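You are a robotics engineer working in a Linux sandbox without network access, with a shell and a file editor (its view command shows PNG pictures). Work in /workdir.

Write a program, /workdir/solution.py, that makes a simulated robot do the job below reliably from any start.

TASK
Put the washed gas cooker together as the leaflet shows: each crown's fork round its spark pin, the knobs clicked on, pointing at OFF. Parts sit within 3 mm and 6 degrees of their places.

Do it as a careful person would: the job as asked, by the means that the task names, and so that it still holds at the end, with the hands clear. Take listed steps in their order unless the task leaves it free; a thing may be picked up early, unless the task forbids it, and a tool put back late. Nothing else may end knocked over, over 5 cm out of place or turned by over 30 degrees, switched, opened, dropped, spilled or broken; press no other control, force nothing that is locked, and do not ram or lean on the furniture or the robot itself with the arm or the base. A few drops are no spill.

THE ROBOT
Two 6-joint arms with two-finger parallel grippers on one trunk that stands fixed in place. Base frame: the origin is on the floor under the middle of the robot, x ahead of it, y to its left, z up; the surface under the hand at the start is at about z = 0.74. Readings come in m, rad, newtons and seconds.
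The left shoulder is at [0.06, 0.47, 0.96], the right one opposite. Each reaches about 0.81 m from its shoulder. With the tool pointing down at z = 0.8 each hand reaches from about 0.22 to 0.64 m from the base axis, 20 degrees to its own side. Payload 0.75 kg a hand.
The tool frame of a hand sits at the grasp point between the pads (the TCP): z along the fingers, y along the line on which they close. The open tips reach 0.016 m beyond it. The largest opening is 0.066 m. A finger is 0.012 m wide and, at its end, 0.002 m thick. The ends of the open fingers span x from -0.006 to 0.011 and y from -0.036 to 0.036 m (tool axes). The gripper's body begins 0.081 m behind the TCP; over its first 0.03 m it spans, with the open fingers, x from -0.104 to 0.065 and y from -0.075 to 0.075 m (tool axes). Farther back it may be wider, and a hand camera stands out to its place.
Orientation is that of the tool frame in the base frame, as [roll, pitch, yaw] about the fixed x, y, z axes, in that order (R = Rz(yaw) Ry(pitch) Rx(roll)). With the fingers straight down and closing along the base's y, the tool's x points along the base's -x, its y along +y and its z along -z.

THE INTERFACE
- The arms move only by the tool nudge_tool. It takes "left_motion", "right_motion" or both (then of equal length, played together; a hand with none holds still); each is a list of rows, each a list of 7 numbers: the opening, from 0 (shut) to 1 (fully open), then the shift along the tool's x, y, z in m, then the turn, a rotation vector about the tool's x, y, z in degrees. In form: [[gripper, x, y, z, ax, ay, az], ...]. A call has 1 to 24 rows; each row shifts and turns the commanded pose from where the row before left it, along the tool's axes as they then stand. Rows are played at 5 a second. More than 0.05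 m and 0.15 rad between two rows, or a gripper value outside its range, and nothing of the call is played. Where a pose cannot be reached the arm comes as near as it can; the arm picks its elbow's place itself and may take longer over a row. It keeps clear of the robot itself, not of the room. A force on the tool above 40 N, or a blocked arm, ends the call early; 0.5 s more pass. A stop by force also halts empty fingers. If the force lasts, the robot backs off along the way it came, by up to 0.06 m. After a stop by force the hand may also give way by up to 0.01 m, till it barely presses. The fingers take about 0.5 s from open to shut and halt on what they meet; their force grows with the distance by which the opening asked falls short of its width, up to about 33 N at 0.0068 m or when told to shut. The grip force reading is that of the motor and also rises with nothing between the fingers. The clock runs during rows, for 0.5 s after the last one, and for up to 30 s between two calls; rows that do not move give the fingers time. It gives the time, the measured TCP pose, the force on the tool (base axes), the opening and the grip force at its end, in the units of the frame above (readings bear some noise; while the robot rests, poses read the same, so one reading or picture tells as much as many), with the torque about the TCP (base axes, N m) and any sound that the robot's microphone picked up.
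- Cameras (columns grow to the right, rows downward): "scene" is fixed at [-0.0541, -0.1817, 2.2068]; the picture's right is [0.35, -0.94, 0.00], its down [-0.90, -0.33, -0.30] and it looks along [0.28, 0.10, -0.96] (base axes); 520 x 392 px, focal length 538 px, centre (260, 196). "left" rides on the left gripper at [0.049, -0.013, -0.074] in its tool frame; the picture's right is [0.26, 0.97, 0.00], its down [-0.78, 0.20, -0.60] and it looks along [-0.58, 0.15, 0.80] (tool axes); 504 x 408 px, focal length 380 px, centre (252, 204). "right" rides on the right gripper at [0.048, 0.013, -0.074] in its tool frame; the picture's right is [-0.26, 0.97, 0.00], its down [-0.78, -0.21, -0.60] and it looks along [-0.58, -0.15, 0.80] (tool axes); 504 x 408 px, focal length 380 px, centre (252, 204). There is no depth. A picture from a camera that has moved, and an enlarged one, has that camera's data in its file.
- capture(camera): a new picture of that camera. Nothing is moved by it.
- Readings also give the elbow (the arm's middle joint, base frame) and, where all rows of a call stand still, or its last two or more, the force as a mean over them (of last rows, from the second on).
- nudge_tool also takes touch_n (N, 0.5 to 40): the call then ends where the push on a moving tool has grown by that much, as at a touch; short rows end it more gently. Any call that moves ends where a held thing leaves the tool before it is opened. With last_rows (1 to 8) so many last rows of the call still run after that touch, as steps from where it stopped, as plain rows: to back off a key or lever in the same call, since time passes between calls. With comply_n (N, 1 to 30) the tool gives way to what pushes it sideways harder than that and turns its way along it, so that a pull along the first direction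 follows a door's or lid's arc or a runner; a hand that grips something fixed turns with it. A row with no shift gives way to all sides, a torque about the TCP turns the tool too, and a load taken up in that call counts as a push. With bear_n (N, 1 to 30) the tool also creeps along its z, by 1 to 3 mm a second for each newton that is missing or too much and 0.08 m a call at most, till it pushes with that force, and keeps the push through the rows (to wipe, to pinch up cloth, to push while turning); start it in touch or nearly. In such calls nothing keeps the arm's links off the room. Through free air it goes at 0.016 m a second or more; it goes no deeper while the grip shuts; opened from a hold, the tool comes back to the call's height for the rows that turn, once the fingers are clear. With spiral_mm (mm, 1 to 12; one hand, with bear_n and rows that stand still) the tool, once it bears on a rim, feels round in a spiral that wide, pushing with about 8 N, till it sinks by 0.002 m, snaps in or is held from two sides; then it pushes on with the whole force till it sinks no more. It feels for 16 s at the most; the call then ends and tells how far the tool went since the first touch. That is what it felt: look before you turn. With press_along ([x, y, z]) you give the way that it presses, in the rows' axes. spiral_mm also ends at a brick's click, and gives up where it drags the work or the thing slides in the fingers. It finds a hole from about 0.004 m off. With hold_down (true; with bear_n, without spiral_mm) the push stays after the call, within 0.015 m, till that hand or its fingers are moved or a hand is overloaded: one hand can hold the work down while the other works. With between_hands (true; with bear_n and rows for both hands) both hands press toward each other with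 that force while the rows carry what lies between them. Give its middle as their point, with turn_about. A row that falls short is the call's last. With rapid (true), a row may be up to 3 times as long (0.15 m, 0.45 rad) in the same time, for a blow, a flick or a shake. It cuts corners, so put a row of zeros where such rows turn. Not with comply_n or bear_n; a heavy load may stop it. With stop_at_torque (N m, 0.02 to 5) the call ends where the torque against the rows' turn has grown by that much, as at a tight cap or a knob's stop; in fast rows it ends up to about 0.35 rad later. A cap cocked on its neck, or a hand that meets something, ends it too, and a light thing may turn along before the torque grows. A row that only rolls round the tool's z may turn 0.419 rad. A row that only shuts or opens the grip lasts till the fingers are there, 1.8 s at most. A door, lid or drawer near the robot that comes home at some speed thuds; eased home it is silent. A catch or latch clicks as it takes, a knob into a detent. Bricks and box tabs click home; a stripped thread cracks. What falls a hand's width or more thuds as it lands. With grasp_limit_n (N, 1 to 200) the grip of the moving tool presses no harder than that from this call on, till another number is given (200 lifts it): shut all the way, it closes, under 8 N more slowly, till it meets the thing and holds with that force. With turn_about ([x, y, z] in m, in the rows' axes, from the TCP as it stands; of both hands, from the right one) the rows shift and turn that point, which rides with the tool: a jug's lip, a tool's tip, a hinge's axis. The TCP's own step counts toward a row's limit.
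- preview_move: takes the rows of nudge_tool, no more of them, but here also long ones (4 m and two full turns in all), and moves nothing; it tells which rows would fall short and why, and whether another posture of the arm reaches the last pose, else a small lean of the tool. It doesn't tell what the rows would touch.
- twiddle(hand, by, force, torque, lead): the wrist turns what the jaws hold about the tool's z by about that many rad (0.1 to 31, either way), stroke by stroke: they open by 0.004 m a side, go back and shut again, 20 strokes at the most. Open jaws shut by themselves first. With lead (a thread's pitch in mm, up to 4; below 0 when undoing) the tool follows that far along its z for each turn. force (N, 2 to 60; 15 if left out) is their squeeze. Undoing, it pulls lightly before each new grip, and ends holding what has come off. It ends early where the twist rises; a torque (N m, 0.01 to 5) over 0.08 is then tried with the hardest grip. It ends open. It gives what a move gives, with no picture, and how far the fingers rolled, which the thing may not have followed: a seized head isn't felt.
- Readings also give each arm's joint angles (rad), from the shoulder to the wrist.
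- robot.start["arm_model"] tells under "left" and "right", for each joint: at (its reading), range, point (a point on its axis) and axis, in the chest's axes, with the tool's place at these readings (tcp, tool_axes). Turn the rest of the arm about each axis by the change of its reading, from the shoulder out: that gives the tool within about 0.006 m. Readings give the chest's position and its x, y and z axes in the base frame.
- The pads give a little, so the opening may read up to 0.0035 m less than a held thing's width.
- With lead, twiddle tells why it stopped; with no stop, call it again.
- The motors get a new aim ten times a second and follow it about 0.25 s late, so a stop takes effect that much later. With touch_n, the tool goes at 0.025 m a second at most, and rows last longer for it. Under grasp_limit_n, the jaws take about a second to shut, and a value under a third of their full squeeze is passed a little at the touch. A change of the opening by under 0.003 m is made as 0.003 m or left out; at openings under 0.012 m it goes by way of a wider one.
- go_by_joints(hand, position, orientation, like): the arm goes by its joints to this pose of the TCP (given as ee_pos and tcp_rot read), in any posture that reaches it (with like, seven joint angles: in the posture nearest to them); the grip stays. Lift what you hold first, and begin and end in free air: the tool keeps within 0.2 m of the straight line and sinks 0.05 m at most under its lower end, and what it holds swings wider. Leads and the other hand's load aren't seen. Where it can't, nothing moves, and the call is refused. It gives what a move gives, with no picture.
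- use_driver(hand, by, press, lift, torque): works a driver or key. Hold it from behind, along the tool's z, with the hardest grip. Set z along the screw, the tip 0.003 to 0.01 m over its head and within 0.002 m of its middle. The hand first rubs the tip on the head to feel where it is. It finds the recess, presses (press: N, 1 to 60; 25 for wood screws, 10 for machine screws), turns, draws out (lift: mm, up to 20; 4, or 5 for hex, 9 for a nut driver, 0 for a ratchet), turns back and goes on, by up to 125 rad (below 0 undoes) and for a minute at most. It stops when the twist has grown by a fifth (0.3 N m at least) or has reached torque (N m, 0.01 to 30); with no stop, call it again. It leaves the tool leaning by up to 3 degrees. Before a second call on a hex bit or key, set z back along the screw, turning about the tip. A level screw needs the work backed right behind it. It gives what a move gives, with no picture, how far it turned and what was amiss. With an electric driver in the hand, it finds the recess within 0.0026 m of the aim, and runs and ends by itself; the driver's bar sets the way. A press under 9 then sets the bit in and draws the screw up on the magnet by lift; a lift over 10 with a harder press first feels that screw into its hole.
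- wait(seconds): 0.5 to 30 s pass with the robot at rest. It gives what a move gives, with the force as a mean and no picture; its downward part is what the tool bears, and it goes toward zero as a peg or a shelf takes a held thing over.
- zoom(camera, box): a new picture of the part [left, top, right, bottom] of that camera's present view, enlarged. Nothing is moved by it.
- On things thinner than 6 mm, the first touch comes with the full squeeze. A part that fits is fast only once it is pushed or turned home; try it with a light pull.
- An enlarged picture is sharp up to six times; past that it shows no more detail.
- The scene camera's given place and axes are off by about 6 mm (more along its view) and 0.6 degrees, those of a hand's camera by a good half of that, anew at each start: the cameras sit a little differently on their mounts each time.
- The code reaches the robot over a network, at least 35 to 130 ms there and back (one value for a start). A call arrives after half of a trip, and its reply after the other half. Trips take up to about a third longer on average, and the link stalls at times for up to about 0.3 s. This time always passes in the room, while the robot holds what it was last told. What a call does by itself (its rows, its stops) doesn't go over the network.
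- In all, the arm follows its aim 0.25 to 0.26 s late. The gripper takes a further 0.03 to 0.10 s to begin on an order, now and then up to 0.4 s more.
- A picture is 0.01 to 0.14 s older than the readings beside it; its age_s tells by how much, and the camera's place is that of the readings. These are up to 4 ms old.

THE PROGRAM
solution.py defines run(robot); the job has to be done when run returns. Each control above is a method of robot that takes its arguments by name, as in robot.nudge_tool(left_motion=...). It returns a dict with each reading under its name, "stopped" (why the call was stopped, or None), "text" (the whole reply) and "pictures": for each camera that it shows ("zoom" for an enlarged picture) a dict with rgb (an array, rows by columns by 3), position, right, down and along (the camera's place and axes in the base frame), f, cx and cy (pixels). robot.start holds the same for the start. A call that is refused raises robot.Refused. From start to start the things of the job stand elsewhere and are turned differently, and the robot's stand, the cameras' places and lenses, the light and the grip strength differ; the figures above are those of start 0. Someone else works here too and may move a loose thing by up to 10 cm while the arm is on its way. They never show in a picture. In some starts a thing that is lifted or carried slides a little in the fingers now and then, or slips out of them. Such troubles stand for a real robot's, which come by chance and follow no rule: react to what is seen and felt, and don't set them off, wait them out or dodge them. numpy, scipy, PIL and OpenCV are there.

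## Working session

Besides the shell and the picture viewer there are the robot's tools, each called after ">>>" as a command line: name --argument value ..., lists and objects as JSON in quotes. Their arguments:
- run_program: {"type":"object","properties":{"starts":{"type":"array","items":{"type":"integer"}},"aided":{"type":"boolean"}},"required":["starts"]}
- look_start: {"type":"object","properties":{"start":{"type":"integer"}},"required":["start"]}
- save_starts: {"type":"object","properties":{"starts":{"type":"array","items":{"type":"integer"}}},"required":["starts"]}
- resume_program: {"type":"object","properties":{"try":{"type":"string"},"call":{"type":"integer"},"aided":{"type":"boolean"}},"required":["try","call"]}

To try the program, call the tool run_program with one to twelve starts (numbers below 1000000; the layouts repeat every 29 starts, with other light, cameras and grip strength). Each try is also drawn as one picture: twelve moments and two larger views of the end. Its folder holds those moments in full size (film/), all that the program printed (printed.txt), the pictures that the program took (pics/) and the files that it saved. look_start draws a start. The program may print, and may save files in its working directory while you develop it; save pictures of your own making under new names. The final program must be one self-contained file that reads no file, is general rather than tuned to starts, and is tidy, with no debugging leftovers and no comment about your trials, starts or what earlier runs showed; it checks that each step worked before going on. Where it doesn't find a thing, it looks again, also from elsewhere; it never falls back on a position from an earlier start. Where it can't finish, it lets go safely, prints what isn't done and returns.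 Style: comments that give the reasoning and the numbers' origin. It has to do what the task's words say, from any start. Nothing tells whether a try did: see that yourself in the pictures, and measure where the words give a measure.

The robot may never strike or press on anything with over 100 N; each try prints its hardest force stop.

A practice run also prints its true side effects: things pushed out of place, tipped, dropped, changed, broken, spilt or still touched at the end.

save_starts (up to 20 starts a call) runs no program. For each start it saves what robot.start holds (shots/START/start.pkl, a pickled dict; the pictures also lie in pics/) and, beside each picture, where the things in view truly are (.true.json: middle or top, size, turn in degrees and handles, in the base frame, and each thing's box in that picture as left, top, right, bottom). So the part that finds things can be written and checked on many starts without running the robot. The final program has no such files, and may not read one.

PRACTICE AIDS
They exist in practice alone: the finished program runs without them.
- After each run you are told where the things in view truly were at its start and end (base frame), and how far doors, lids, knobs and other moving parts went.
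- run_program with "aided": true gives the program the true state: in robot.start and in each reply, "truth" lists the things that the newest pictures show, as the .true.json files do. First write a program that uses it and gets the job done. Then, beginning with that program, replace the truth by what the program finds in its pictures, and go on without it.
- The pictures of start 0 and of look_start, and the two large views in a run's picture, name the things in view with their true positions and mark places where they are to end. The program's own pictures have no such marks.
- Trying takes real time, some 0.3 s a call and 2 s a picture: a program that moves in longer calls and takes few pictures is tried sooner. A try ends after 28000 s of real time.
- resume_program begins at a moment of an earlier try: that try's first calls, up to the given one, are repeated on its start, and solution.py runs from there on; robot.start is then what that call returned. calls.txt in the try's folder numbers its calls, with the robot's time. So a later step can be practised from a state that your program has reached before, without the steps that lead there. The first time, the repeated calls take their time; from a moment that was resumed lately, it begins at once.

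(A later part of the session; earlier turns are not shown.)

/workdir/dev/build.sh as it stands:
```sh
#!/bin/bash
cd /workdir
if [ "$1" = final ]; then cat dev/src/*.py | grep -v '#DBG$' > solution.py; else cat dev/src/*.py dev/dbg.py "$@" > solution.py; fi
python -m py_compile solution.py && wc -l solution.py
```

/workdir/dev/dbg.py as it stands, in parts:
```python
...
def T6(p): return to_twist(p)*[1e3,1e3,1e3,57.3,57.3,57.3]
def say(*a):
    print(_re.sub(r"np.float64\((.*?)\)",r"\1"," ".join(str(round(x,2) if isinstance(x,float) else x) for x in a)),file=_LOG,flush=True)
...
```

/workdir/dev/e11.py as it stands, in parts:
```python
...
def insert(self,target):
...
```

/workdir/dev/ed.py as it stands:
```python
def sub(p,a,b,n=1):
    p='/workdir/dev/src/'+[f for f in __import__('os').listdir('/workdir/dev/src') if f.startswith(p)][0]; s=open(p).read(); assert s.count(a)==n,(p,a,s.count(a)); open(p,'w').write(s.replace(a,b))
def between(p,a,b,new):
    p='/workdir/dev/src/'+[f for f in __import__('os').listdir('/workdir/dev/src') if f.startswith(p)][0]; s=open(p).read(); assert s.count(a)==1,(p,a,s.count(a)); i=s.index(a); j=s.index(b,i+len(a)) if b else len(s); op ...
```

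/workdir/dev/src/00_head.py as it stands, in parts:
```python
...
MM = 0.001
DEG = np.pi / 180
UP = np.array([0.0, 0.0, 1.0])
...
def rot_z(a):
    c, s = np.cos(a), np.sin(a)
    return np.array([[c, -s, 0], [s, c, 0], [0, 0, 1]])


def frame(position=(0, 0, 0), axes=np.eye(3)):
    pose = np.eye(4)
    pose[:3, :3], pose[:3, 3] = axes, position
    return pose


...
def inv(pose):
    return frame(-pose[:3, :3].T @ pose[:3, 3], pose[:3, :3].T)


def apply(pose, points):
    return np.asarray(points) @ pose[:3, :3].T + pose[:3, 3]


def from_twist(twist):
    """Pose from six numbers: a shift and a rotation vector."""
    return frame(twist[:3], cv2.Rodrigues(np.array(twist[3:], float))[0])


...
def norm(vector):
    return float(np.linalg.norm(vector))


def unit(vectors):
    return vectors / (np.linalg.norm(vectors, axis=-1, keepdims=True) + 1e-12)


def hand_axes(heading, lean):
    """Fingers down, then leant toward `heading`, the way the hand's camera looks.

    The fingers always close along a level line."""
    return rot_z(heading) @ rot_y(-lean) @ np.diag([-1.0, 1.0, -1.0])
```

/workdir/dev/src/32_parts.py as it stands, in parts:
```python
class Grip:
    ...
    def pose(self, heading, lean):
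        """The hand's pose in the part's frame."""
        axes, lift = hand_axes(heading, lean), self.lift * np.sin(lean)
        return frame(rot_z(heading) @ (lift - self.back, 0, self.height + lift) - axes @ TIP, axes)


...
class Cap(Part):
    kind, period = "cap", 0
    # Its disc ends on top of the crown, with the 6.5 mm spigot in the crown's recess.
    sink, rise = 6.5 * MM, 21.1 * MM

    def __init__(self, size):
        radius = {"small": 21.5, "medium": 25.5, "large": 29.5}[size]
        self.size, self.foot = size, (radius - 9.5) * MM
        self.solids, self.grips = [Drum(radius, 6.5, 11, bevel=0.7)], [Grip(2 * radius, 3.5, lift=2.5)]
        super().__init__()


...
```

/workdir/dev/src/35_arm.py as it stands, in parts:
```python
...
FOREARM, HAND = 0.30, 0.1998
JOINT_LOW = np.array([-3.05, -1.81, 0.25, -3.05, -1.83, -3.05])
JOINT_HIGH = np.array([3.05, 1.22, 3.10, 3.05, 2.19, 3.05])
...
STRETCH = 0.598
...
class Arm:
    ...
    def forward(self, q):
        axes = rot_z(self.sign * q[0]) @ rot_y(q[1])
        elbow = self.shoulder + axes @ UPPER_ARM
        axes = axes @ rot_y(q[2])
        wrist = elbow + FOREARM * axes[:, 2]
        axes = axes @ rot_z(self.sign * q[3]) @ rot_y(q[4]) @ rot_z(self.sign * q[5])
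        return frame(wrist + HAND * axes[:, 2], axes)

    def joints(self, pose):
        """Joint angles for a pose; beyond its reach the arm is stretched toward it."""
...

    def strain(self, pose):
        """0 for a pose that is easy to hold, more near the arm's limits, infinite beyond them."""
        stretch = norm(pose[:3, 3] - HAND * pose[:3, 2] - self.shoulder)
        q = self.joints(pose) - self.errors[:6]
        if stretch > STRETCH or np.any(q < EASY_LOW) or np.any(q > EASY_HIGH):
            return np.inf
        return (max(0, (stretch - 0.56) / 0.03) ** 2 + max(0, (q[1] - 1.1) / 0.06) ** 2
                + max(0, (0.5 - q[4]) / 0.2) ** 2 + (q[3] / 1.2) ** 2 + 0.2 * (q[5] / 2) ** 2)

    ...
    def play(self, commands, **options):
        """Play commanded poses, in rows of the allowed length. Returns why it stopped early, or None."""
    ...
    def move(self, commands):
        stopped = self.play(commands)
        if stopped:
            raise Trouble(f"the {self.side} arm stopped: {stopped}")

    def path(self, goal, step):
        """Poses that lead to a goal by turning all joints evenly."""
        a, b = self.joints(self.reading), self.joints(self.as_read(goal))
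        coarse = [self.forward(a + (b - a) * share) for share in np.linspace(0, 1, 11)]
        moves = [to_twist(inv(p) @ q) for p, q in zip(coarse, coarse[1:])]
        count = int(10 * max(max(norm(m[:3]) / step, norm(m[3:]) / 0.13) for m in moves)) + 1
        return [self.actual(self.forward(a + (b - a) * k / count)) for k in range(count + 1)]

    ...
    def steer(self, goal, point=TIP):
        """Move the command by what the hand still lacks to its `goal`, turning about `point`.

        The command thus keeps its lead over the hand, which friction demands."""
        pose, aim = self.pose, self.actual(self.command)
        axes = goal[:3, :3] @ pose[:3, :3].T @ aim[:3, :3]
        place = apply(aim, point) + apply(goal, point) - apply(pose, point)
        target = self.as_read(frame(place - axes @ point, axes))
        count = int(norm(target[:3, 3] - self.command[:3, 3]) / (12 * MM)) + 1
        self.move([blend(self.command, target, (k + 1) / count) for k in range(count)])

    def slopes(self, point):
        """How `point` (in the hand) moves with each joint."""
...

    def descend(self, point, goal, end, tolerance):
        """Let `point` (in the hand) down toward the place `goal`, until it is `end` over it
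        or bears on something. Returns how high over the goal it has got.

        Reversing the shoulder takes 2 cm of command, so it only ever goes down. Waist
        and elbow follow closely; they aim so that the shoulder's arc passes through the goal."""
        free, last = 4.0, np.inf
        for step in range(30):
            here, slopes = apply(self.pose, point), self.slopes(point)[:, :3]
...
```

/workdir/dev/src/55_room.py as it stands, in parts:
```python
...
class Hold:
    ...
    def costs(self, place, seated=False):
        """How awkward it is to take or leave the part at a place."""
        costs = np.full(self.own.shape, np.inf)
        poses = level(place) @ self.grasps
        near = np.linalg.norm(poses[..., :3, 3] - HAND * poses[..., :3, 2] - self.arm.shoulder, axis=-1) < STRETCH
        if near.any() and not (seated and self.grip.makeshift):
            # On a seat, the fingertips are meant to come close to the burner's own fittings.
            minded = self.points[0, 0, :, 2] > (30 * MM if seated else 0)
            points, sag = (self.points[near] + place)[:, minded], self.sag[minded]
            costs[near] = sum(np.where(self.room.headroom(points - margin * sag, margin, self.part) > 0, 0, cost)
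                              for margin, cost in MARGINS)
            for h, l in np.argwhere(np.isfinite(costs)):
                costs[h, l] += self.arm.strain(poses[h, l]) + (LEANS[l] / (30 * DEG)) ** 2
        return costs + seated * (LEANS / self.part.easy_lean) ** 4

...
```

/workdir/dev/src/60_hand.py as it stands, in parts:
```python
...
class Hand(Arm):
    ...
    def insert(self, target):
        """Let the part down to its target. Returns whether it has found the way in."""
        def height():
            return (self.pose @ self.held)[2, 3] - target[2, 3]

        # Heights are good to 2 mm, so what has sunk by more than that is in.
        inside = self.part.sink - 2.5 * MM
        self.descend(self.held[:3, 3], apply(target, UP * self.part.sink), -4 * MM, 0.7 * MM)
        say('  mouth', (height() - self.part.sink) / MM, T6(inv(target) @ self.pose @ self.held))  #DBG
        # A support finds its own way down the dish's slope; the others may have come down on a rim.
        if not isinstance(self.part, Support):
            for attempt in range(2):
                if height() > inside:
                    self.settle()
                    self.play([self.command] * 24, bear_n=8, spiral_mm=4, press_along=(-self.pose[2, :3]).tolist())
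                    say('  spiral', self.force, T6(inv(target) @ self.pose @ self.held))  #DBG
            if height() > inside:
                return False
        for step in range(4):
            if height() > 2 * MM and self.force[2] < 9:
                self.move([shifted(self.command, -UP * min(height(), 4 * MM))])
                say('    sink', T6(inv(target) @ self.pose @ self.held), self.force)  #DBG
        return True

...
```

```bash
cd /workdir/dev; cat ed.py; cat lg.sh; ls ../runs 2>/dev/null | tail -5; for f in $(ls -d ../*/*start* | tail -30); do n=$(grep -c "  press" $f/log.txt 2>/dev/null); echo $f $n; done
```

```text
def sub(p,a,b,n=1):
    p='/workdir/dev/src/'+[f for f in __import__('os').listdir('/workdir/dev/src') if f.startswith(p)][0]; s=open(p).read(); assert s.count(a)==n,(p,a,s.count(a)); open(p,'w').write(s.replace(a,b))
def between(p,a,b,new):
    p='/workdir/dev/src/'+[f for f in __import__('os').listdir('/workdir/dev/src') if f.startswith(p)][0]; s=open(p).read(); assert s.count(a)==1,(p,a,s.count(a)); i=s.index(a); j=s.index(b,i+len(a)) if b else len(s); open(p,'w').write(s[:i]+new+s[j:])
#!/bin/bash
# lg.sh RUN [from-pattern] [grep -v pattern]
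d=$(ls -d /workdir/runs/$1* | tail -1)
sed -n "/${2:-final cost\|relay cost}/,\$p" $d/log.txt | tr -s ' ' | sed 's/\[ /[/g' | grep -v '^ File\|^ *[~^]*$' | awk '/^ de /{l=l"|"substr($0,5); next} {if(l){print " de" l; l=""}; print}' | grep -v "${3:-xxxx}" | cut -c1-${4:-400}
023_start15
023_start3
023_start7
024_start3
025_start3
../runs/012_start29
../runs/012_start30
../runs/012_start31
../runs/012_start32
../runs/012_start33
../runs/012_start34
../runs/012_start35
../runs/012_start36
../runs/012_start37
../runs/012_start38
../runs/013_start0 0
../runs/014_start0 0
../runs/015_start3 0
../runs/016_start3 0
../runs/017_start3 0
../runs/018_start3 0
../runs/019_start3 0
../runs/020_start0 5
../runs/020_start3 0
../runs/021_start11 0
../runs/021_start15 72
../runs/021_start3 0
../runs/021_start7 48
../runs/022_start3
../runs/023_start11 0
../runs/023_start15 0
../runs/023_start3 0
../runs/023_start7 0
../runs/024_start3 0
../runs/025_start3 0
```

```bash
cd /workdir/dev; ./lg.sh 021_start7 '^knob' 'xxxx' 200 | head -70; ./lg.sh 025 'TRIAL' '^ de\|held\|cooker' 230 | head -12
```

```text
knob right final cost 0.0 lean 0 grip 0 t=541
 [107/c471] find knob share 0.84 hits 136 [3.8 -0.8 0.1 -0. 0.3 -0.8]
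 de|[1.6 0.1 19.9] f4 e|[4.5 0.4 15.3] f3 e|[6.5 0.9 11.7] f2 |[4.7 1. 7. ] f3 |[3. 0.9 3.7] f3 |[2.2 1. -0.1] f3 e
 at grasp [-2.7 0.7 0.1 0.1 1.3 -0.2] tip [2.2 1. -0.1]
 width 10.7 11.4
 [108/c481] held knob share 0.90 hits 92 [-0.7 0.1 -1.3 0.3 1.7 0.3]
 [109/c483] held knob share 0.93 hits 98 [-0.4 -0.1 -1.7 -0.3 1.4 -0.3]
 [110/c483] cooker share 0.65 hits 22 [0. 0. 0. 0. -0. 0.]
 de|[-1.5 -0.6 14. ] f1 e|[1.8 2.2 9.1] f1 
 [111/c487] held knob share 0.93 hits 96 [-0. 0. -0.1 -0. -0. 0. ]
 [112/c487] cooker share 0.57 hits 13 [0. -0. 0. 0. 0. -0.]
 hover [-2. -2.1 22.1 0.1 -0.5 -0.1]
 de|[1.9 2.2 9.1] f1 w|[3. 3.2 8.2] f4 we|[2.7 1.7 6.5] f2 e|[0.8 0.5 4.1] f3 |[-0.8 -0.6 -0.2] f2 e|[-1.1 -0.7 -0.6] f7 e|[-0.8 -0.4 -0.6] f8 e|[-0.2 -0.1 -0.8] f10 
 mouth -0.84 [0.2 0. 12.2 0.8 -1.5 0.1]
 STOP 495 stopped in row 24 (right hand): it sank and bears again, or is held from two sides; the commanded pose is now the measured one 616.4
 spiral [-1. -1.8 3.1] [3.5 1.7 1.1 0.3 -0.8 0. ]
 STOP 496 stopped in row 11 (right hand): the force on the tool changed by as much as was asked; the commanded pose now lies on the row's line, as far along as the tool got 619.3
 press 12 [-0.3 -0.6 2.7] 
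 STOP 497 stopped in row 17 (right hand): the force on the tool changed by as much as was asked; the commanded pose now lies on the row's line, as far along as the tool got 623.2
 press 20 [2.2 1. 3.7] 
 STOP 498 stopped in row 20 (right hand): the force on the tool changed by as much as was asked; the commanded pose now lies on the row's line, as far along as the tool got 627.8
 press 28 [-4.7 -5.1 1.6] 
 end [1.5 0.5 1.5 -0.2 0.1 0.5]
 opened [-1.3 -1.3 0.3]
 [113/c502] check knob share 0.86 hits 139 [1.6 1.3 -0.8 0.2 1.2 -1. ]
 [114/c502] cooker share 0.79 hits 30 [-3.8 -1.1 0.2 -0.3 0.7 -0. ]
 OFF SEAT [-1.5 -0. 1.3 -0.3 1.9] -0.58
knob right final cost 0.0 lean 0 grip 0 t=633
 [115/c504] find knob share 0.82 hits 132 [3.9 0.8 -0.6 0.3 -1.5 0.2]
 de|[-0.2 -0.4 20.1] f2 e|[2.9 1.9 15.8] f1 |[3. 1.9 11.7] f1 |[2.7 1.7 8.8] f3 |[2.9 2.2 5.5] f1 e|[1.5 0.7 3.8] f2 |[0.3 -0.2 -0.1] f3 
 at grasp [-0.8 -0. 0.2 0.6 1.6 -0.4] tip [0.3 -0.2 -0.1]
 width 10.7 11.4
 [116/c515] held knob share 0.93 hits 88 [0.4 -0.1 0.9 -0.5 1. -0.2]
 [117/c517] held knob share 0.93 hits 89 [0. 0. 0. 0. -0. 0.]
 [118/c517] cooker share 0.72 hits 25 [0. 0. 0. 0. 0. -0.]
 de|[-0.2 -0.8 14.3] f4 e|[-0.4 -1. 6.7] f2 e|[0.9 -0.2 6. ] f1 
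 [119/c522] held knob share 0.93 hits 88 [0. -0. 0.2 0.1 0.1 0.2]
 [120/c522] cooker share 0.71 hits 6 [0. 0. -0. 0. 0. -0.]
 hover [-0.9 0.2 19.3 0.5 -0.1 0.2]
 de|[0.9 -0.2 6.3] f1 e|[2.7 1. 6. ] f1 we|[3.4 1.8 5.8] f3 e|[2.6 0. 4. ] f3 we|[1.7 0.4 3.3] f3 e|[0.1 -0.5 1.9] f3 e|[-1. -0.8 -0.3] f8 e|[-2.3 -0.3 -4.4] f3 we
 mouth -4.36 [2.4 0.2 8.6 0.9 -0.9 0.3]
 sink [2.4 0.2 6.3 0.8 -1. 0.3] [-2.2 -0.7 5.2]
 sink [2.9 0.2 2.1 0.9 -1. 0.3] [-10.4 -6.1 5.2]
 sink [2.9 0.3 2.1 1. -1. 0.3] [-9. -6.7 6.1]
 STOP 533 stopped in row 9 (right hand): the force on the tool changed by as much as was asked; the commanded pose now lies on the row's line, as far along as the tool got 661.3
 press 12 [3.6 3.2 4.7] 
 STOP 534 stopped in row 14 (right hand): the force on the tool changed by as much as was asked; the commanded pose now lies on the row's line, as far along as the tool got 664.6
 HEARD 534 'snap'
 press 20 [-2.3 -0.4 -0.6] snap
 STOP 535 stopped in row 19 (right hand): the force on the tool changed by as much as was asked; the commanded pose now lies on the row's line, as far along as the tool got 669.0
 press 28 [-12.5 -8.3 -6.4] snap
 end [3. 0.4 0.6 1.1 -1.2 0.3]
 opened [0. -1.4 0.9]
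 [121/c539] check knob share 0.79 hits 126 [-3.1 1.1 -4.8 -1. 5.7 0.3]
 [122/c539] cooker share 0.73 hits 26 [-3.5 -0.7 0.2 -0.2 0.6 -0. ]
 OFF SEAT [-4.1 0.4 -3.4 -0.2 5.1] 0.66
knob right final cost 0.0 lean 0 grip 0 t=674
 [123/c541] find knob share 0.84 hits 136 [5.8 0.1 2.8 0.2 -4.9 -1.2]
 de|[-1.8 -0.4 20.7] f2 e|[2.6 1.5 15.7] f2 |[2.9 2. 11.9] f2 |[2.2 2.2 8.2] f0 |[3. 1.9 6.3] f3 e|[1.7 1.1 3.6] f4 |[0.7 0.7 0.7] f3 
 at grasp [-1.3 0.8 -0.6 0.6 1.7 -0.3] tip [0.7 0.7 0.7]
 width 10.7 11.4
 HEARD 551 'pop'
 [124/c552] held knob share 0.90 hits 84 [0.1 -0.1 1.8 -0.5 1. 0.5]
 [125/c554] held knob share 0.92 hits 86 [-0. -0. 0.1 0. 0.1 -0. ]
 [126/c554] cooker share 0.60 hits 24 [0. -0. 0. 0. 0. 0.]
 de|[-0.2 0.1 14.6] f4 e|[-0.9 -0.5 7. ] f2 e|[2.7 1.7 7.6] f-0 
 [127/c559] held knob share 0.93 hits 94 [-0.6 0.3 -3.2 0.9 2.2 -0.1]
 [128/c559] cooker share 0.47 hits 9 [0. 0. 0. 0. 0. 0.]
 hover [-3.4 -1.3 17.4 0.9 1.8 -0.3]
 de|[3.3 1.5 4.4] f-0 e|[3.2 1.5 2.8] f3 e|[2.2 0.8 2.2] f3 e|[0.4 -0.6 0.2] f9 w|[0.5 -0.6 0.1] f7 w|[0.5 -0.6 0.1] f10 w|[0.6 -0.5 -0. ] f18 w
TRIAL medium crown A 1.8 0 True 5 [1.5 -1.1 10.1] [3.6 -0.6 9.1]f8 [4. -0.4 9. ]f10 [3.9 -0.9 9. ]f9 [4.8 -0.4 9.3]f12 [0.4 0.4 5.1]f2
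TRIAL medium crown B 1.8 0 True 1 [1.5 -1. 9.2] [-0.2 -0.3 3. ]f2
TRIAL medium crown A 1.8 90 True 1 [-0.5 0.5 9.6] [-0.4 0.2 6.5]f1
TRIAL medium crown B 1.8 90 True 1 [-1.4 0.9 8.5] [-0.6 -0.1 4.4]f3
TRIAL medium crown A 1.8 180 True 3 [-1.4 -0.6 11. ] [-2.8 -0.5 9.2]f5 [-3.2 -1. 9.2]f5 [-0.7 0.2 6.3]f3
TRIAL medium crown B 1.8 180 True 1 [-2.2 0. 8.8] [-0.9 0.1 5.6]f4
TRIAL medium crown A 1.8 270 True 3 [-0.6 -2.4 9.7] [-1.8 -2.5 9.2]f6 [-1.9 -2.2 9.1]f11 [-0.9 -0. 5. ]f0
TRIAL medium crown B 1.8 270 True 4 [-0.6 -2.7 9.5] [0. -2.4 9. ]f8 [-0.3 -2.5 9. ]f8 [-1.1 -2.7 8.9]f7 [-1.6 -0.6 3.2]f0
TRIAL medium crown A 3.0 0 True 4 [1.8 2. 10. ] [0.3 2.3 9.7]f4 [-0.3 2.9 9.1]f3 [-0.2 1.2 8.6]f9 [-0.6 0.5 6.1]f2
TRIAL medium crown B 3.0 0 True 2 [2.4 2.4 9.7] [0.9 2. 9.1]f7 [-0.6 -0.4 0.7]f3
TRIAL medium crown A 3.0 90 True 6 [-1.8 3.3 9.6] [-1.7 3.9 8.9]f13 [-1.8 4.2 9. ]f6 [-2.3 3.4 8.9]f7 [-2.1 3.1 9.1]f10 [-2. 2.9 9.1]f12 [-0.7 0.7 4.5]f3
TRIAL medium crown B 3.0 90 True 4 [0.1 2.8 10.1] [-0.8 2.7 9.2]f8 [-0.4 3.8 9.1]f13 [-1.2 2.5 9.2]f15 [-0.5 0.7 5.1]f6
```

```bash
cd /workdir/dev; cat > /tmp/p1.py <<'EOF'
from ed import *
sub('35','''    def descend(self, point, goal, end, tolerance):''','''    def stir(self, point, radius, down):
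        """Take `point` once round a level circle and back to its middle, while the shoulder lets it `down`."""
        slopes, middle, commands = self.slopes(point), self.joints(self.command), []
        for k in range(1, 13):
            # Waist, elbow and wrist draw the circle; the shoulder has too much friction to reverse.
            turns = np.zeros(6)
            turns[::2] = np.linalg.lstsq(slopes[:, ::2], (k < 12) * radius * rot_z(k * 30 * DEG)[:, 0], 0.05)[0]
            turns[1] = down * min(1, k / 6) / -slopes[2, 1]
            commands.append(self.forward(np.clip(middle + turns, JOINT_LOW, JOINT_HIGH)))
        self.move(commands)

    def descend(self, point, goal, end, tolerance):''')
sub('35','''    def strain(self, pose):
        """0 for a pose that is easy to hold, more near the arm's limits, infinite beyond them."""
        stretch = norm(pose[:3, 3] - HAND * pose[:3, 2] - self.shoulder)
        q = self.joints(pose) - self.errors[:6]
''','''    def stretch(self, poses):
        """How far the wrist is from the shoulder."""
        return np.linalg.norm(poses[..., :3, 3] - HAND * poses[..., :3, 2] - self.shoulder, axis=-1)

    def strain(self, pose):
        """0 for a pose that is easy to hold, more near the arm's limits, infinite beyond them."""
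        stretch, q = self.stretch(pose), self.joints(pose) - self.errors[:6]
''')
sub('35','''        The command thus keeps its lead over the hand, which friction demands."""
        pose, aim''','''        The command thus keeps its lead over the hand, which friction demands."""
        # An almost straight arm no longer follows, so the hand rather leans out by a few degrees.
        place = apply(goal, point)
        lean = frame(place) @ from_twist(np.r_[0, 0, 0, unit(np.cross(place - self.shoulder, UP)) * DEG]) @ frame(-place)
        for degree in range(8):
            if self.stretch(goal) > STRETCH:
                goal = lean @ goal
                say('    lean out')  #DBG
        pose, aim''')
sub('35','''        place = apply(aim, point) + apply(goal, point) - apply(pose, point)
''','''        place += apply(aim, point) - apply(pose, point)
''')
sub('55','''        near = np.linalg.norm(poses[..., :3, 3] - HAND * poses[..., :3, 2] - self.arm.shoulder, axis=-1) < STRETCH
''','''        near = self.arm.stretch(poses) < STRETCH
''')
between('60','''        # Heights are good to 2 mm, so what has sunk''','''        for step in range(4):''','''        point, mouth = self.held[:3, 3], apply(target, UP * self.part.sink)
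        if isinstance(self.part, Support):
            # It finds its own way down the dish's slope.
            self.descend(point, mouth, -4 * MM, 0.7 * MM)
        else:
            # The others have under 1 mm of play. They feel for it in growing circles, with the
            # command kept 7 mm (some 7 N) below them. Heights are good to 2 mm.
            self.descend(point, mouth, 2 * MM, 0.7 * MM)
            say('  mouth', T6(inv(target) @ self.pose @ self.held))  #DBG
            commanded = height()
            for radius in np.arange(3, 12) * MM:
                down = max(0, commanded - height() + 7 * MM)
                self.stir(point, radius, down)
                commanded -= down
                say('    stir', T6(inv(target) @ self.pose @ self.held), self.force)  #DBG
                if height() < 0.6 * self.part.sink:
                    break
            else:
                return False
''')
EOF
python /tmp/p1.py && ./build.sh && python -c "
import numpy as np
# lean direction check: leaning out must shorten the stretch
import sys; sys.path.insert(0,'/workdir'); import solution as S
sh=np.array([0.06,0.47,0.96]); g=S.frame((0.6,0.2,0.82),S.hand_axes(-0.4,0.2)); place=g[:3,3]
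lean=S.frame(place)@S.from_twist(np.r_[0,0,0,S.unit(np.cross(place-sh,S.UP))*S.DEG])@S.frame(-place)
f=lambda g:np.linalg.norm(g[:3,3]-S.HAND*g[:3,2]-sh)
print(f(g),f(lean@g))"
```

```text
Traceback (most recent call last):
  File "/tmp/p1.py", line 1, in <module>
    from ed import *
ModuleNotFoundError: No module named 'ed'
```

>>> run_program --starts '[3]' --aided true

```text
start 3: the program ran to its end; ended at 1004 s after 832 calls; force stops 3, the hardest at 40 N; side effects: gs cap medium is still touched; picture: runs/026_start3/film.png
truly, at the start (base frame, m): table-top gas cooker middle [0.392, 0.108, 0.781], turned -90.0 degrees; large flame crown middle [0.591, 0.053, 0.75], turned -73.0 degrees; large flame cap middle [0.613, -0.086, 0.746], turned -177.0 degrees; round pot support middle [0.365, 0.467, 0.763], turned 176.0 degrees; small flame crown middle [0.582, 0.348, 0.75], turned 63.0 degrees; small flame cap middle [0.638, 0.17, 0.746], turned -71.0 degrees; round pot support middle [0.56, 0.509, 0.763], turned 132.0 degrees; medium flame crown middle [0.645, 0.249, 0.75], turned 115.0 degrees; medium flame cap middle [0.562, 0.163, 0.746], turned -105.0 degrees; round pot support middle [0.346, -0.352, 0.763], turned -12.0 degrees; gas knob middle [0.462, -0.224, 0.753], turned 86.0 degrees; gas knob middle [0.385, -0.212, 0.753], turned -45.0 degrees; gas knob middle [0.59, -0.211, 0.753], turned -145.0 degrees
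truly, at the end (base frame, m): table-top gas cooker middle [0.391, 0.107, 0.781], turned -90.0 degrees; large flame crown middle [0.591, 0.053, 0.75], turned -73.0 degrees; large flame cap middle [0.613, -0.086, 0.746], turned -177.0 degrees; round pot support middle [0.365, 0.467, 0.763], turned 176.0 degrees; small flame crown middle [0.582, 0.348, 0.75], turned 63.0 degrees; small flame cap middle [0.638, 0.17, 0.746], turned -71.0 degrees; round pot support middle [0.56, 0.509, 0.763], turned 132.0 degrees; medium flame crown middle [0.409, -0.057, 0.815], turned -93.0 degrees; medium flame cap middle [0.395, -0.048, 0.87], turned -134.0 degrees; round pot support middle [0.346, -0.352, 0.763], turned -12.0 degrees; gas knob middle [0.462, -0.224, 0.753], turned 86.0 degrees; gas knob middle [0.385, -0.212, 0.753], turned -45.0 degrees; gas knob middle [0.59, -0.211, 0.753], turned -145.0 degrees
:3, 3])
    ~~~~~~~~~~^^^^^^^^^^^^^^^^^^^^^^^^^^^^^^^^^^^^^^^^^^^^^^^^^^^^^^^^^^^^^^^^^
  File "solution.py", line 773, in steer
    self.move([blend(self.command, target, (k + 1) / count) for k in range(count)])
    ~~~~~~~~~^^^^^^^^^^^^^^^^^^^^^^^^^^^^^^^^^^^^^^^^^^^^^^^^^^^^^^^^^^^^^^^^^^^^^^
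  File "solution.py", line 742, in move
    raise Trouble(f"the {self.side} arm stopped: {stopped}")
<run_path>.Trouble: the left arm stopped: stopped in row 2 (left hand): the force on the tool passed its limit at 40 N (the readings are from after the stop); the commanded pose is now the measured one
```

```bash
cd /workdir/dev; PYTHONPATH=. python /tmp/p1.py && ./build.sh && python -c "
import numpy as np
import sys; sys.path.insert(0,'/workdir'); import solution as S
sh=np.array([0.06,0.47,0.96]); g=S.frame((0.6,0.2,0.82),S.hand_axes(-0.4,0.2)); place=g[:3,3]
lean=S.frame(place)@S.from_twist(np.r_[0,0,0,S.unit(np.cross(place-sh,S.UP))*S.DEG])@S.frame(-place)
f=lambda g:np.linalg.norm(g[:3,3]-S.HAND*g[:3,2]-sh)
print(f(g),f(lean@g))"; ./lg.sh 026 'cap' '^ de' 150 | grep -v "^ TRIAL" | grep -i "held\|TRIAL" | cut -c1-130 | tail -30
```

```text
1771 solution.py
0.5668849129598945 0.5634191943911282
TRIAL medium crown B 1.8 270 True 2 [-1.1 -1.6 10. ] [-0.8 -0.4 6.9]f0 [-1.1 -0. 3.2]f5
 [51/c573] held medium crown share 0.48 hits 156 [0. -0. 0. 0. -0.1 0. ]
TRIAL medium crown A 3.0 0 True 3 [2.2 1.8 9.1] [2. 2.3 9. ]f6 [2.2 1.8 9. ]f6 [0.5 0.3 5.7]f3
 [52/c587] held medium crown share 0.47 hits 152 [-0. -0. 0. -0.2 0. -0.1]
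TRIAL medium crown B 3.0 0 True 1 [3. 2.9 11. ] [-0.4 -0.6 2.1]f1
 [53/c604] held medium crown share 0.49 hits 156 [0.2 -0.1 0. -0.2 -1. 0.1]
TRIAL medium crown A 3.0 90 True 3 [-2.8 0.8 9.1] [-2.8 0.9 9. ]f4 [-2.7 0.7 8.9]f10 [-0.8 -0.2 1.9]f3
 [54/c621] held medium crown share 0.48 hits 153 [-0. 0. 0. 0.2 0.1 -0. ]
TRIAL medium crown B 3.0 90 True 2 [-0.7 3. 11.6] [-1.3 2.1 8.9]f12 [-0.9 -0.1 1.4]f4
 [55/c646] held medium crown share 0.48 hits 153 [0.1 -0.1 0. -0.3 -0.6 -0. ]
TRIAL medium crown A 3.0 180 True 2 [-1.7 -2.4 10.8] [-2.6 -2.6 9. ]f2 [-0.7 -0.6 6.2]f4
 [56/c666] held medium crown share 0.49 hits 157 [-0. -0.1 0. -0.3 0.1 0. ]
TRIAL medium crown B 3.0 180 True 2 [-2.5 -1.8 11.5] [-1.4 -0.5 8.4]f8 [-1.2 -0.3 6.4]f5
 [57/c682] held medium crown share 0.49 hits 156 [0. 0. -0. -0. -0.1 -0. ]
TRIAL medium crown A 3.0 270 True 8 [2.9 -1.8 11.4] [3.6 -1.7 9.3]f2 [4.9 -1.8 9.1]f4 [3.5 -1.2 9.2]f8 [4.4 -1.8 9.3]f5 [0.8 0.3 8
 [58/c700] held medium crown share 0.50 hits 157 [0.2 -0.1 0. -0.4 -0.8 -0. ]
TRIAL medium crown B 3.0 270 True 4 [2.9 -1.7 11.5] [1.5 -2.2 9.3]f12 [0.7 -2.6 9.3]f13 [0.1 -2.5 8.7]f11 [-1. -0.4 1.9]f5
 [62/c753] held medium cap share 0.92 hits 56 [0.1 0. 1.2 -0.4 0.3 -0. ]
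 [63/c755] held medium cap share 0.96 hits 58 [0.1 0.1 0.1 0.5 -0.4 -0. ]
 [65/c760] held medium cap share 0.85 hits 52 [-0. -0. 0. -0. -0. 0.]
 [67/c771] held medium cap share 0.92 hits 56 [0. -0. -0.1 -0. -0.2 -0. ]
TRIAL medium cap A 1.8 0 True 4 [4.2 -0.9 9.3] [5.3 -1.8 9. ]f6 [5.2 -1.8 8.9]f7 [5.8 -3.3 8.8]f7 [1.3 0.1 -0.3]f10
 [68/c792] held medium cap share 0.92 hits 54 [-0. 0.1 0.5 -0.5 -1.3 -0. ]
TRIAL medium cap B 1.8 0 True 1 [3.2 -0.6 11. ] [1.2 1.3 1.4]f0
 [69/c801] held medium cap share 0.92 hits 54 [0.1 -0.1 0. -0.4 -0.9 0. ]
TRIAL medium cap A 1.8 90 True 2 [0.6 1. 8.8] [-0.2 0.5 9.1]f-1 [0.3 0.6 1.5]f5
 [70/c814] held medium cap share 0.92 hits 54 [0.1 -0. -0.1 -0. -0.2 -0. ]
TRIAL medium cap B 1.8 90 True 1 [-0.5 1.4 2.9] [-1. 1.7 0.6]f1
 [71/c829] held medium cap share 0.91 hits 54 [0.6 -0.3 0. -1.3 -2.9 -0. ]
 self.steer(shifted(target, UP * height) @ inv(self.held), self.held[:3, 3])
```

```bash
cd /workdir/dev; python - <<'EOF'
from ed import *
sub('32','''    # Its disc ends on top of the crown, with the 6.5 mm spigot in the crown's recess.
    sink, rise = 6.5 * MM, 21.1 * MM''','''    # Its spigot goes into the recess in the crown's top.
    sink, rise = 7.5 * MM, 21.1 * MM''')
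EOF
./build.sh
```

```text
1771 solution.py
```

>>> run_program --starts '[3]' --aided true

```text
start 3: the program ran to its end; ended at 992 s after 713 calls; force stops 0; side effects: none; picture: runs/027_start3/film.png
truly, at the start (base frame, m): table-top gas cooker middle [0.392, 0.108, 0.781], turned -90.0 degrees; large flame crown middle [0.591, 0.053, 0.75], turned -73.0 degrees; large flame cap middle [0.613, -0.086, 0.746], turned -177.0 degrees; round pot support middle [0.365, 0.467, 0.763], turned 176.0 degrees; small flame crown middle [0.582, 0.348, 0.75], turned 63.0 degrees; small flame cap middle [0.638, 0.17, 0.746], turned -71.0 degrees; round pot support middle [0.56, 0.509, 0.763], turned 132.0 degrees; medium flame crown middle [0.645, 0.249, 0.75], turned 115.0 degrees; medium flame cap middle [0.562, 0.163, 0.746], turned -105.0 degrees; round pot support middle [0.346, -0.352, 0.763], turned -12.0 degrees; gas knob middle [0.462, -0.224, 0.753], turned 86.0 degrees; gas knob middle [0.385, -0.212, 0.753], turned -45.0 degrees; gas knob middle [0.59, -0.211, 0.753], turned -145.0 degrees
truly, at the end (base frame, m): table-top gas cooker middle [0.392, 0.108, 0.781], turned -90.0 degrees; large flame crown middle [0.408, 0.273, 0.815], turned -90.0 degrees; large flame cap middle [0.403, 0.272, 0.826], turned -111.0 degrees; round pot support middle [0.405, 0.109, 0.821], turned 90.0 degrees; small flame crown middle [0.409, 0.109, 0.815], turned -89.0 degrees; small flame cap middle [0.403, 0.109, 0.826], turned -88.0 degrees; round pot support middle [0.403, 0.273, 0.821], turned 91.0 degrees; medium flame crown middle [0.411, -0.057, 0.815], turned -91.0 degrees; medium flame cap middle [0.406, -0.058, 0.826],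 turned -135.0 degrees; round pot support middle [0.406, -0.058, 0.821], turned 0.0 degrees; gas knob middle [0.301, -0.057, 0.813], turned -91.0 degrees; gas knob middle [0.299, 0.273, 0.813], turned -91.0 degrees; gas knob middle [0.3, 0.108, 0.813], turned -91.0 degrees
small cap: the fingers did not close on it
```

View /workdir/runs/027_start3/film.png

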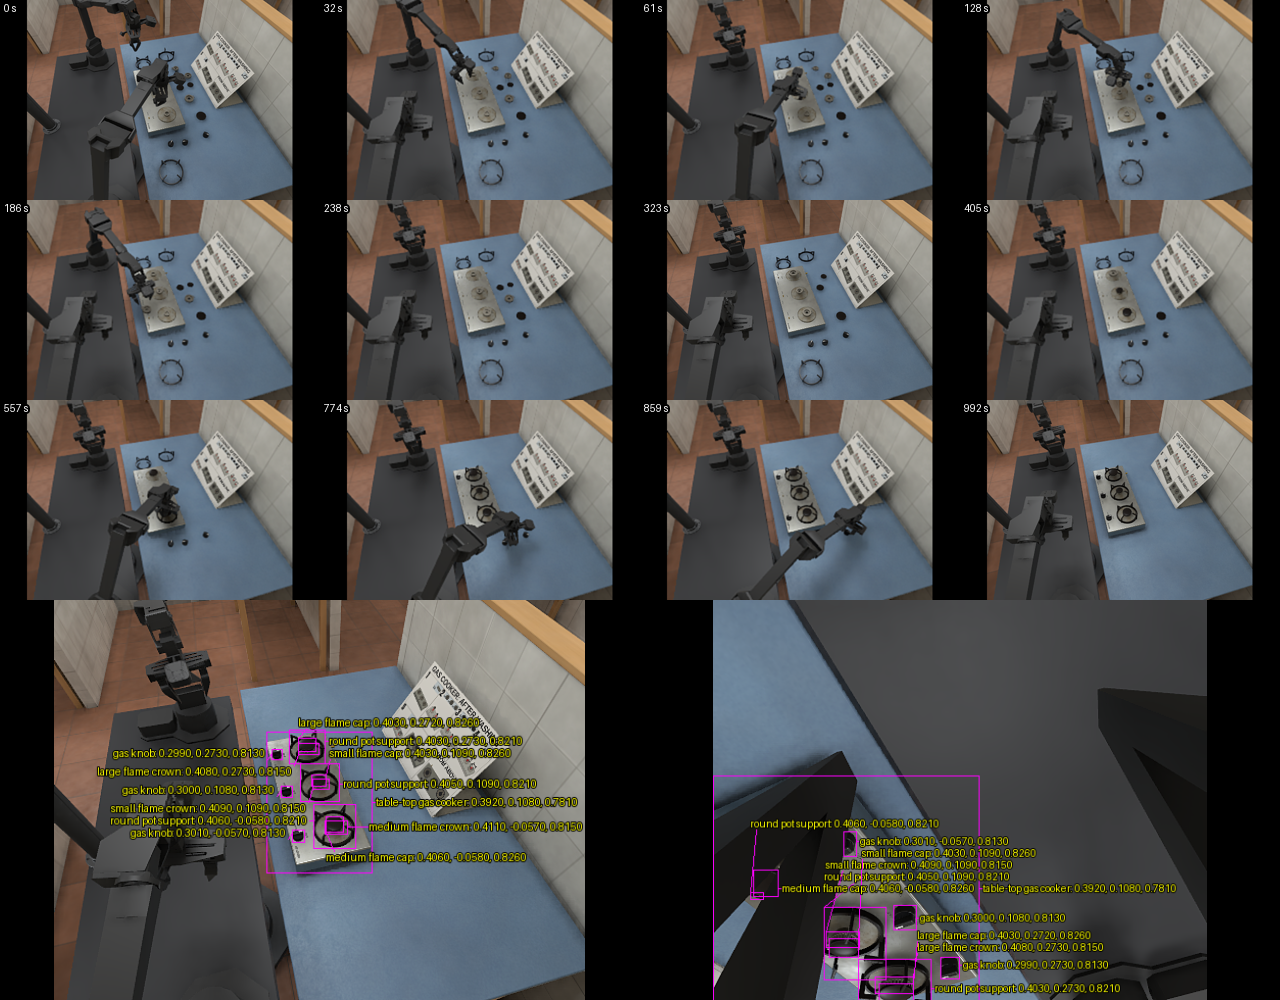

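```bash
cd /workdir/dev; cp -r src /workdir/dev/src_027; ./lg.sh 027 'final cost\|relay cost' '^ de\|held\|cooker share\|opened\|at grasp\|hover' 110 | awk '/^ (stir|press|sink)/{l=l"|"$0; next} {if(l){print substr(l,1,420); l=""}; print}' | cut -c1-420 | head -150
```

```text
small crown left final cost 0.1 lean 0 grip 0 t=39
 [14/c55] find small crown share 0.62 hits 256 [2.5 3.9 0.4 -0. -0.1 -1.2]
 anew left True cost 0.1 lean 0 1.22
 width 40.3 42.0
 mouth [0.6 -0.3 10.4 0.8 0.2 0.3]
| stir [0.7 1.3 4.5 1.1 0.5 -0.1] [0.6 0.6 3.4]| sink [0.8 1.3 2.8 1.1 0.3 -0.1] [2.5 -1.7 5.1]| sink [0.8 1.8 0.6 1.2 0.4 -0.1] [-1.4 1. 8.1]
 end [0.8 1.8 0.6 1.2 0.4 -0.1]
 [20/c85] check small crown share 0.52 hits 211 [-1. -1.1 -1. -0.3 -0.7 -1.4]
 OFF SEAT [-0.2 0.6 -0. 0.9 -0.3] -1.47
medium crown left relay cost 3.2 lean 15 grip 0 t=146
 [22/c87] find medium crown share 0.57 hits 246 [5.4 -0.8 -1.3 0. -0.2 2.3]
 anew left False cost 3.1 lean 15 7.3
 width 48.8 50.0
 [24/c111] find medium crown share 0.54 hits 232 [-0.6 0.6 -0.4 0.2 0.6 -0.6]
medium crown right final cost 0.1 lean 0 grip 0 t=99
 [25/c115] find medium crown share 0.52 hits 191 [-2.5 1.7 1.7 -0.1 0.1 -1.5]
 width 48.4 50.0
 mouth [0.4 0.6 11.5 -0. 0.3 -0.3]
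| stir [-1.4 -0.3 4.1 -0.7 0.9 -0.1] [3.4 3.6 4.1]| sink [-1.3 -0.2 0.7 -0.6 0.8 -0.2] [6. 6.3 7. ]
 end [-1.3 -0.2 0.7 -0.6 0.8 -0.2]
 [31/c148] check medium crown share 0.61 hits 210 [1.1 -0.1 -1.7 1. -1.6 1. ]
 OFF SEAT [-0.5 -0.6 -0.3 0.6 -0.9] 0.85
large crown left final cost 3.2 lean 25 grip 0 t=192
 [33/c153] find large crown share 0.63 hits 256 [-3.7 2.8 -1.2 0. 0.2 0.7]
 anew left True cost 3.0 lean 25 0.71
 width 56.9 58.0
 mouth [-0.6 -0.6 10.9 0.7 1. 0.6]
| stir [-0.6 0.9 5.4 0.9 1.4 0.9] [-1. -0.3 1.9]| sink [-0.8 0.8 3.6 0.7 1.7 0.9] [1.4 1.3 4.2]| sink [-0.6 0.7 0.7 0.6 1.7 1. ] [0. 2.9 8.8]
 end [-0.6 0.7 0.7 0.6 1.7 1. ]
 [39/c185] check large crown share 0.60 hits 244 [-0.1 -0.2 -1. -0.6 -1.7 -1.9]
 OFF SEAT [-1. 0.6 0.1 -0.1 0. ] -0.97
 [41/c189] check medium crown share 0.58 hits 231 [0.6 1. -1.1 0.5 0.2 1.5]
 OFF SEAT [0.1 -0. -1.4 0.7 -1.2] 2.37
 [43/c193] check small crown share 0.65 hits 263 [-0.2 0.4 -1.2 -1.1 0.4 -1.5]
 OFF SEAT [-0.5 0.1 -0.7 0.2 -0.2] -3.03
 [45/c195] check large crown share 0.59 hits 238 [-0.2 -1. 0.3 0.4 -0. 3.9]
 OFF SEAT [-1.1 0. 0.7 0.7 -0.5] 2.84
small cap left final cost 1.3 lean 20 grip 0 t=299
 [47/c197] find small cap share 0.93 hits 74 [-3.5 -0.1 -3.3 -0.2 -0.8 0. ]
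 anew left True cost 1.2 lean 20 0.8
 width 0.0 43.0
TROUBLE small cap the fingers did not close on it
 blob [614. 264.] [('scap', 0.79, 35)]
 [48/c214] seen small cap share 0.79 hits 63 [1.4 0.8 0.1 0. -0.1 0. ]
small cap left final cost 0.2 lean 10 grip 0 t=323
 [49/c218] find small cap share 0.90 hits 72 [-4. -0.1 -3.5 -0.1 -0.4 0. ]
 anew left True cost 0.2 lean 5 6.77
 width 41.4 43.0
 mouth [1. -1. 8.7 0.6 0.8 0.8]
| stir [0.2 -0.5 4. 0.3 1.2 0.9] [-1. 0.2 4.9]| sink [-0.6 0.9 0.7 0.4 1.6 0.9] [-3. 2.3 6.3]
 end [-0.6 0.9 0.7 0.4 1.6 0.9]
 [55/c247] check small cap share 0.93 hits 74 [0.6 -0.1 -1.5 1.1 -1.5 0. ]
 OFF SEAT [-0.1 0.8 -0.3 1.7 -0.7] 0.0
medium cap left final cost 0.9 lean 15 grip 0 t=361
 [57/c249] find medium cap share 0.84 hits 67 [-2.5 -0.3 -2.9 -0.3 -0.8 0. ]
 anew left True cost 0.9 lean 15 0.82
 width 49.5 51.0
 WOUND [-0.1 1.3 -1.8 0.1 1.1 -0. ] [-4.8 8. 0.7]
 WOUND [-0.2 1.5 -2. 0.1 0.9 -0.1] [-2.4 3.5 2.6]
 mouth [3.1 -2.7 34.9 -0.8 -1.5 -0.1]
| stir [3.7 -1.7 23.7 -0.5 -0.7 -0.1] [2.1 -3.4 1.7]| stir [0.6 0.8 11.3 0.2 0.5 -0.1] [-10.4 14.2 -1.6]| stir [0.6 -0.5 0.9 0.3 0.8 -0. ] [7.9 -11.6 4.6]
 end [0.6 -0.5 0.9 0.3 0.8 -0. ]
 [63/c278] check medium cap share 0.90 hits 72 [0.4 -0.1 -1.3 -0.2 -1.9 -0. ]
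 OFF SEAT [0.8 -1.1 -0.3 0. -0.4] 0.0
large cap right relay cost 4.4 lean 28 grip 0 t=291
 [65/c283] find large cap share 0.90 hits 72 [-2.5 0.3 -2. 0.2 -0.5 0. ]
 anew right False cost 4.4 lean 28 0.58
 width 57.8 59.0
 [67/c308] find large cap share 0.87 hits 70 [0.5 0.8 -0.5 1. -1.3 0. ]
large cap left final cost 0.0 lean 0 grip 0 t=405
 [68/c312] find large cap share 0.98 hits 79 [1.7 1. -0.3 -0.3 0.2 0. ]
 width 57.4 59.0
 mouth [0.5 -0.3 9.6 0.6 -0.5 -0.2]
| stir [0.3 0.6 5.2 1.1 -0.3 -0.2] [-7.2 3.2 2.9]| stir [-0.5 -0.7 4.7 1. -0.3 -0.3] [-2. -0.5 12.8]| stir [-0.6 -0.6 4.6 1.1 -0.3 -0.4] [6.4 -3.1 17.3]| stir [-0.7 -0.9 4.7 1. -0.1 -0.4] [0.1 -1.9 10. ]| stir [-0.7 -1.3 4.6 0.9 -0.2 -0.2] [-3.2 -0.2 11.4]| stir [-1.1 -1.5 4.5 0.9 -0.1 -0.1] [-1.3 0.4 7.6]| stir [-1.1 -2. 4.5 0.9 -0.1 -0.2] [-0.1 -2. 9. ]| stir [-1.1 -2. 4.5 0.8 -0.2 -0.3] [-4.5 0.5 10.3]| stir [-1. 
 end [-1. -1.4 4.3 0.8 -0.1 -0.2]
 [74/c350] check large cap share 0.94 hits 67 [0.5 -0.6 -5.1 -1.2 -1.8 0. ]
 OFF SEAT [1. -1.2 0. 0.7 -1.6] 0.0
 [76/c354] check medium cap share 0.89 hits 71 [0. 0.6 -0. -0.2 -0.3 -0. ]
 OFF SEAT [0.8 -0.9 -0.4 -0.4 -0.9] 0.0
 [78/c358] check small cap share 0.96 hits 77 [0.3 0.4 -0.2 -0.8 -0.6 0. ]
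 OFF SEAT [-0.1 0.5 -0.1 0.9 -1.1] 0.0
 [80/c360] check large cap share 0.97 hits 77 [-0.3 -0.6 -0. -0.5 0.1 0. ]
 OFF SEAT [1. -1.2 0.2 0.3 -2.1] 0.0
pot support right final cost 0.0 lean 0 grip 0 t=516
 [82/c364] find pot support share 0.78 hits 163 [1.6 0.9 1.2 -0.1 0. 0.2]
 anew right True cost 0.0 lean 0 0.19
 width 4.3 4.5
 end [-2.2 0.2 1.4 0.8 0.7 0.1]
 [88/c395] check pot support share 0.75 hits 141 [1.1 -1.1 -0.7 -0.7 -0.9 -0.4]
 OFF SEAT [0.7 -0.8 0.7 0.4 -0.1] -0.4
pot support left final cost 0.0 lean 0 grip 0 t=529
 [90/c399] find pot support share 0.85 hits 192 [-2. 1.4 1.2 0.2 -0.2 -0.2]
 anew left True cost 0.0 lean 0 0.34
 width 4.3 4.5
 end [-1.6 1.5 1.1 1.2 1.1 -0.3]
 [96/c430] check pot support share 0.77 hits 169 [2.1 -1. 0.3 -1.3 -1.6 -0.1]
 OFF SEAT [0.4 0.5 1.1 0.1 -0.4] -0.23
pot support left final cost 1.0 lean 0 grip 0 t=606
 [98/c432] find pot support share 0.79 hits 158 [-5.2 -1. -0.4 0.3 -0. -0.2]
 anew left True cost 1.0 lean 0 0.33
 width 4.3 4.5
 end [-2. 1. 1. 0.6 1.8 0.1]
 [104/c467] check pot support share 0.79 hits 162 [2.5 -0.3 0.4 -0.4 -2.3 0.1]
 OFF SEAT [-0.2 -0.1 1.5 0.3 -0.3] 0.23
 [106/c471] check pot support share 0.68 hits 223 [-0.1 0.2 0.7 -0.1 0.1 -0. ]
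 OFF SEAT [0.6 -0.8 0.6 0.4 -0.4] -0.38
 [108/c475] check pot support share 0.74 hits 228 [0.1 0.7 0.5 0.2 0.1 -0.2]
 OFF SEAT [0.3 0.6 1.6 0.5 -0.3] -0.3
 [110/c477] check pot support share 0.68 hits 261 [0.1 -0.7 0.8 0. 0.4 -0.2]
 OFF SEAT [-0.4 -0.1 2.4 0.5 -0. ] -0.05
knob right relay cost 2.5 lean 0 grip 0 t=658
 [112/c481] find knob share 0.78 hits 127 [0.5 1. 0.3 0.7 0.1 1.3]
 anew right False cost 2.5 lean 0 1.51
 width 10.8 11.4
 [114/c505] find knob share 0.80 hits 131 [1.4 2.3 -1.6 0.9 -0.9 -0.8]
knob left final cost 0.1 lean 0 grip 0 t=674
 [115/c509] find knob share 0.87 hits 142 [-0.3 1.7 1. -0.1 0.1 -0.5]
 width 11.0 11.4
 mouth [0.5 -0.8 15.6 1.4 1.3 0.5]
| stir [-1. -0.8 7.8 2.2 2.1 0.9] [-4.3 4. 2.2]| stir [-0.8 -0.4 3.2 2.6 2.8 0.5] [-2.3 1. 8.9]| sink [-0.9 -0.6 2.5 2.6 2.9 0.6] [-1.4 1.3 15. ]| press [0.5 -0.8 5.8] [288.5 276.2 802.2] | press [0.4 2.2 10.9] [288.7 276.4 802.1] | press [-1.7 0. 10.9] [288.6 276.4 801.8] | press [3.1 -2.1 14.7] [288.7 276.4 800.8] | press [4. -3.9 18.6] [288.6 276.4 800.7] 
 HEARD 547 'snap'
| press [0.1 -2.2 18.3] [288.4 276.8 800.5] snap
 end [-0.8 -0.1 2.4 2.4 2.5 0.4]
 [121/c553] check knob share 0.82 hits 132 [1.3 0.2 -1.5 -2.7 -2.7 -3.3]
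 OFF SEAT [0.4 -0.4 1. -0.3 -0. -2.8]
knob right final cost 0.2 lean 0 grip 0 t=713
 [123/c557] find knob share 0.69 hits 113 [1.6 -0.6 0. -0.2 0.1 -1.9]
 anew right True cost 0.2 lean 0 1.95
 width 10.8 11.4
 mouth [0.3 0.4 14.9 0.9 16.7 0.2]
| stir [0. -0.1 14.9 0.7 16.8 -0. ] [-3.4 -3.5 12.3]| stir [-0.2 -0.4 15.1 0.7 17.1 -0.1] [4. 9.1 17. ]| stir [-0.1 -1. 15. 0.7 16.9 -0. ] [2. 2.9 14.6]| stir [-0.3 -2.3 14.7 0.3 17.1 -0.2] [0.7 3. 18.5]| stir [-1.4 -2.8 15.2 -0. 17.2 -0.2] [-3.7 -3.8 15.8]| stir [-1.6 -1.9 15. -0. 17.4 -0.4] [-0.9 0.4 17. ]| stir [-2.5 -2.5 15.2 -0.1 17.7 -0.4] [-2.9 -2.2 17.9]| stir [-3.5 0.5 9.2 0.5 17.4 -0.1] [0.9 6.5 4.3]| stir 
 HEARD 599 'snap'
| press [3.9 8. 15.8] [289.8 -54.8 801. ] snap
 end [-3.9 1.1 3. 0.6 17.6 -0.4]
 [129/c605] check knob share 0.75 hits 116 [3.5 -1.2 -2.1 -1.1 -17.9 -1.2]
 OFF SEAT [-1.7 0.9 -0.4 -0.5 -0.1 -1.6]
knob right relay cost 3.1 lean 10 grip 1 t=838
 [131/c607] find knob share 0.63 hits 82 [-2.2 -2.6 0.7 0.4 -0.2 0.1]
 anew right False cost 3.0 lean 5 10.96
 width 30.8 32.0
 [133/c631] find knob share 0.80 hits 112 [-0.8 -0.6 1.5 0.3 0.4 -1.3]
knob left final cost 0.1 lean 0 grip 0 t=766
 [134/c635] find knob share 0.79 hits 127 [-1.1 2.2 -0.4 -0.1 -0.1 -1.3]
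 width 10.8 11.4
 mouth [0.4 -0.9 14.3 1.2 0.6 0.3]
| stir [0.3 0.2 8.6 1.5 1. 0.4] [0.4 -0.5 3.3]| stir [-0.8 0.6 3.1 1.9 1.2 0.4] [0.7 -0.9 2. ]| sink [-0.8 0.6 3.1 1.9 1.2 0.4] [3.2 -4.4 6.3]| sink [-0.7 0.6 2.9 1.9 1.2 0.4] [-1.9 2.4 9.7]| press [1.3 -1.2 4.8] [290.6 111.1 801.5] | press [4.8 -4.9 9.2] [290.7 111. 801.3] | press [5.6 -6.8 13.8] [290.6 111. 800.6] | press [5.9 -9.1 16.7] [290.6 111.1 800.5] | press [1.3 -4.7 16.1] [290.7 111.5 800.4] 
 HEARD 670 'snap'
| press [4.1 -9.8 20.9] [290.4 111.2 799.8] snap
 end [-0.1 0.1 1.9 1.6 0.4 -0.1]
 [140/c676] check knob share 0.83 hits 135 [1.1 0.1 -1.2 -2.2 -0.4 -3.1]
```

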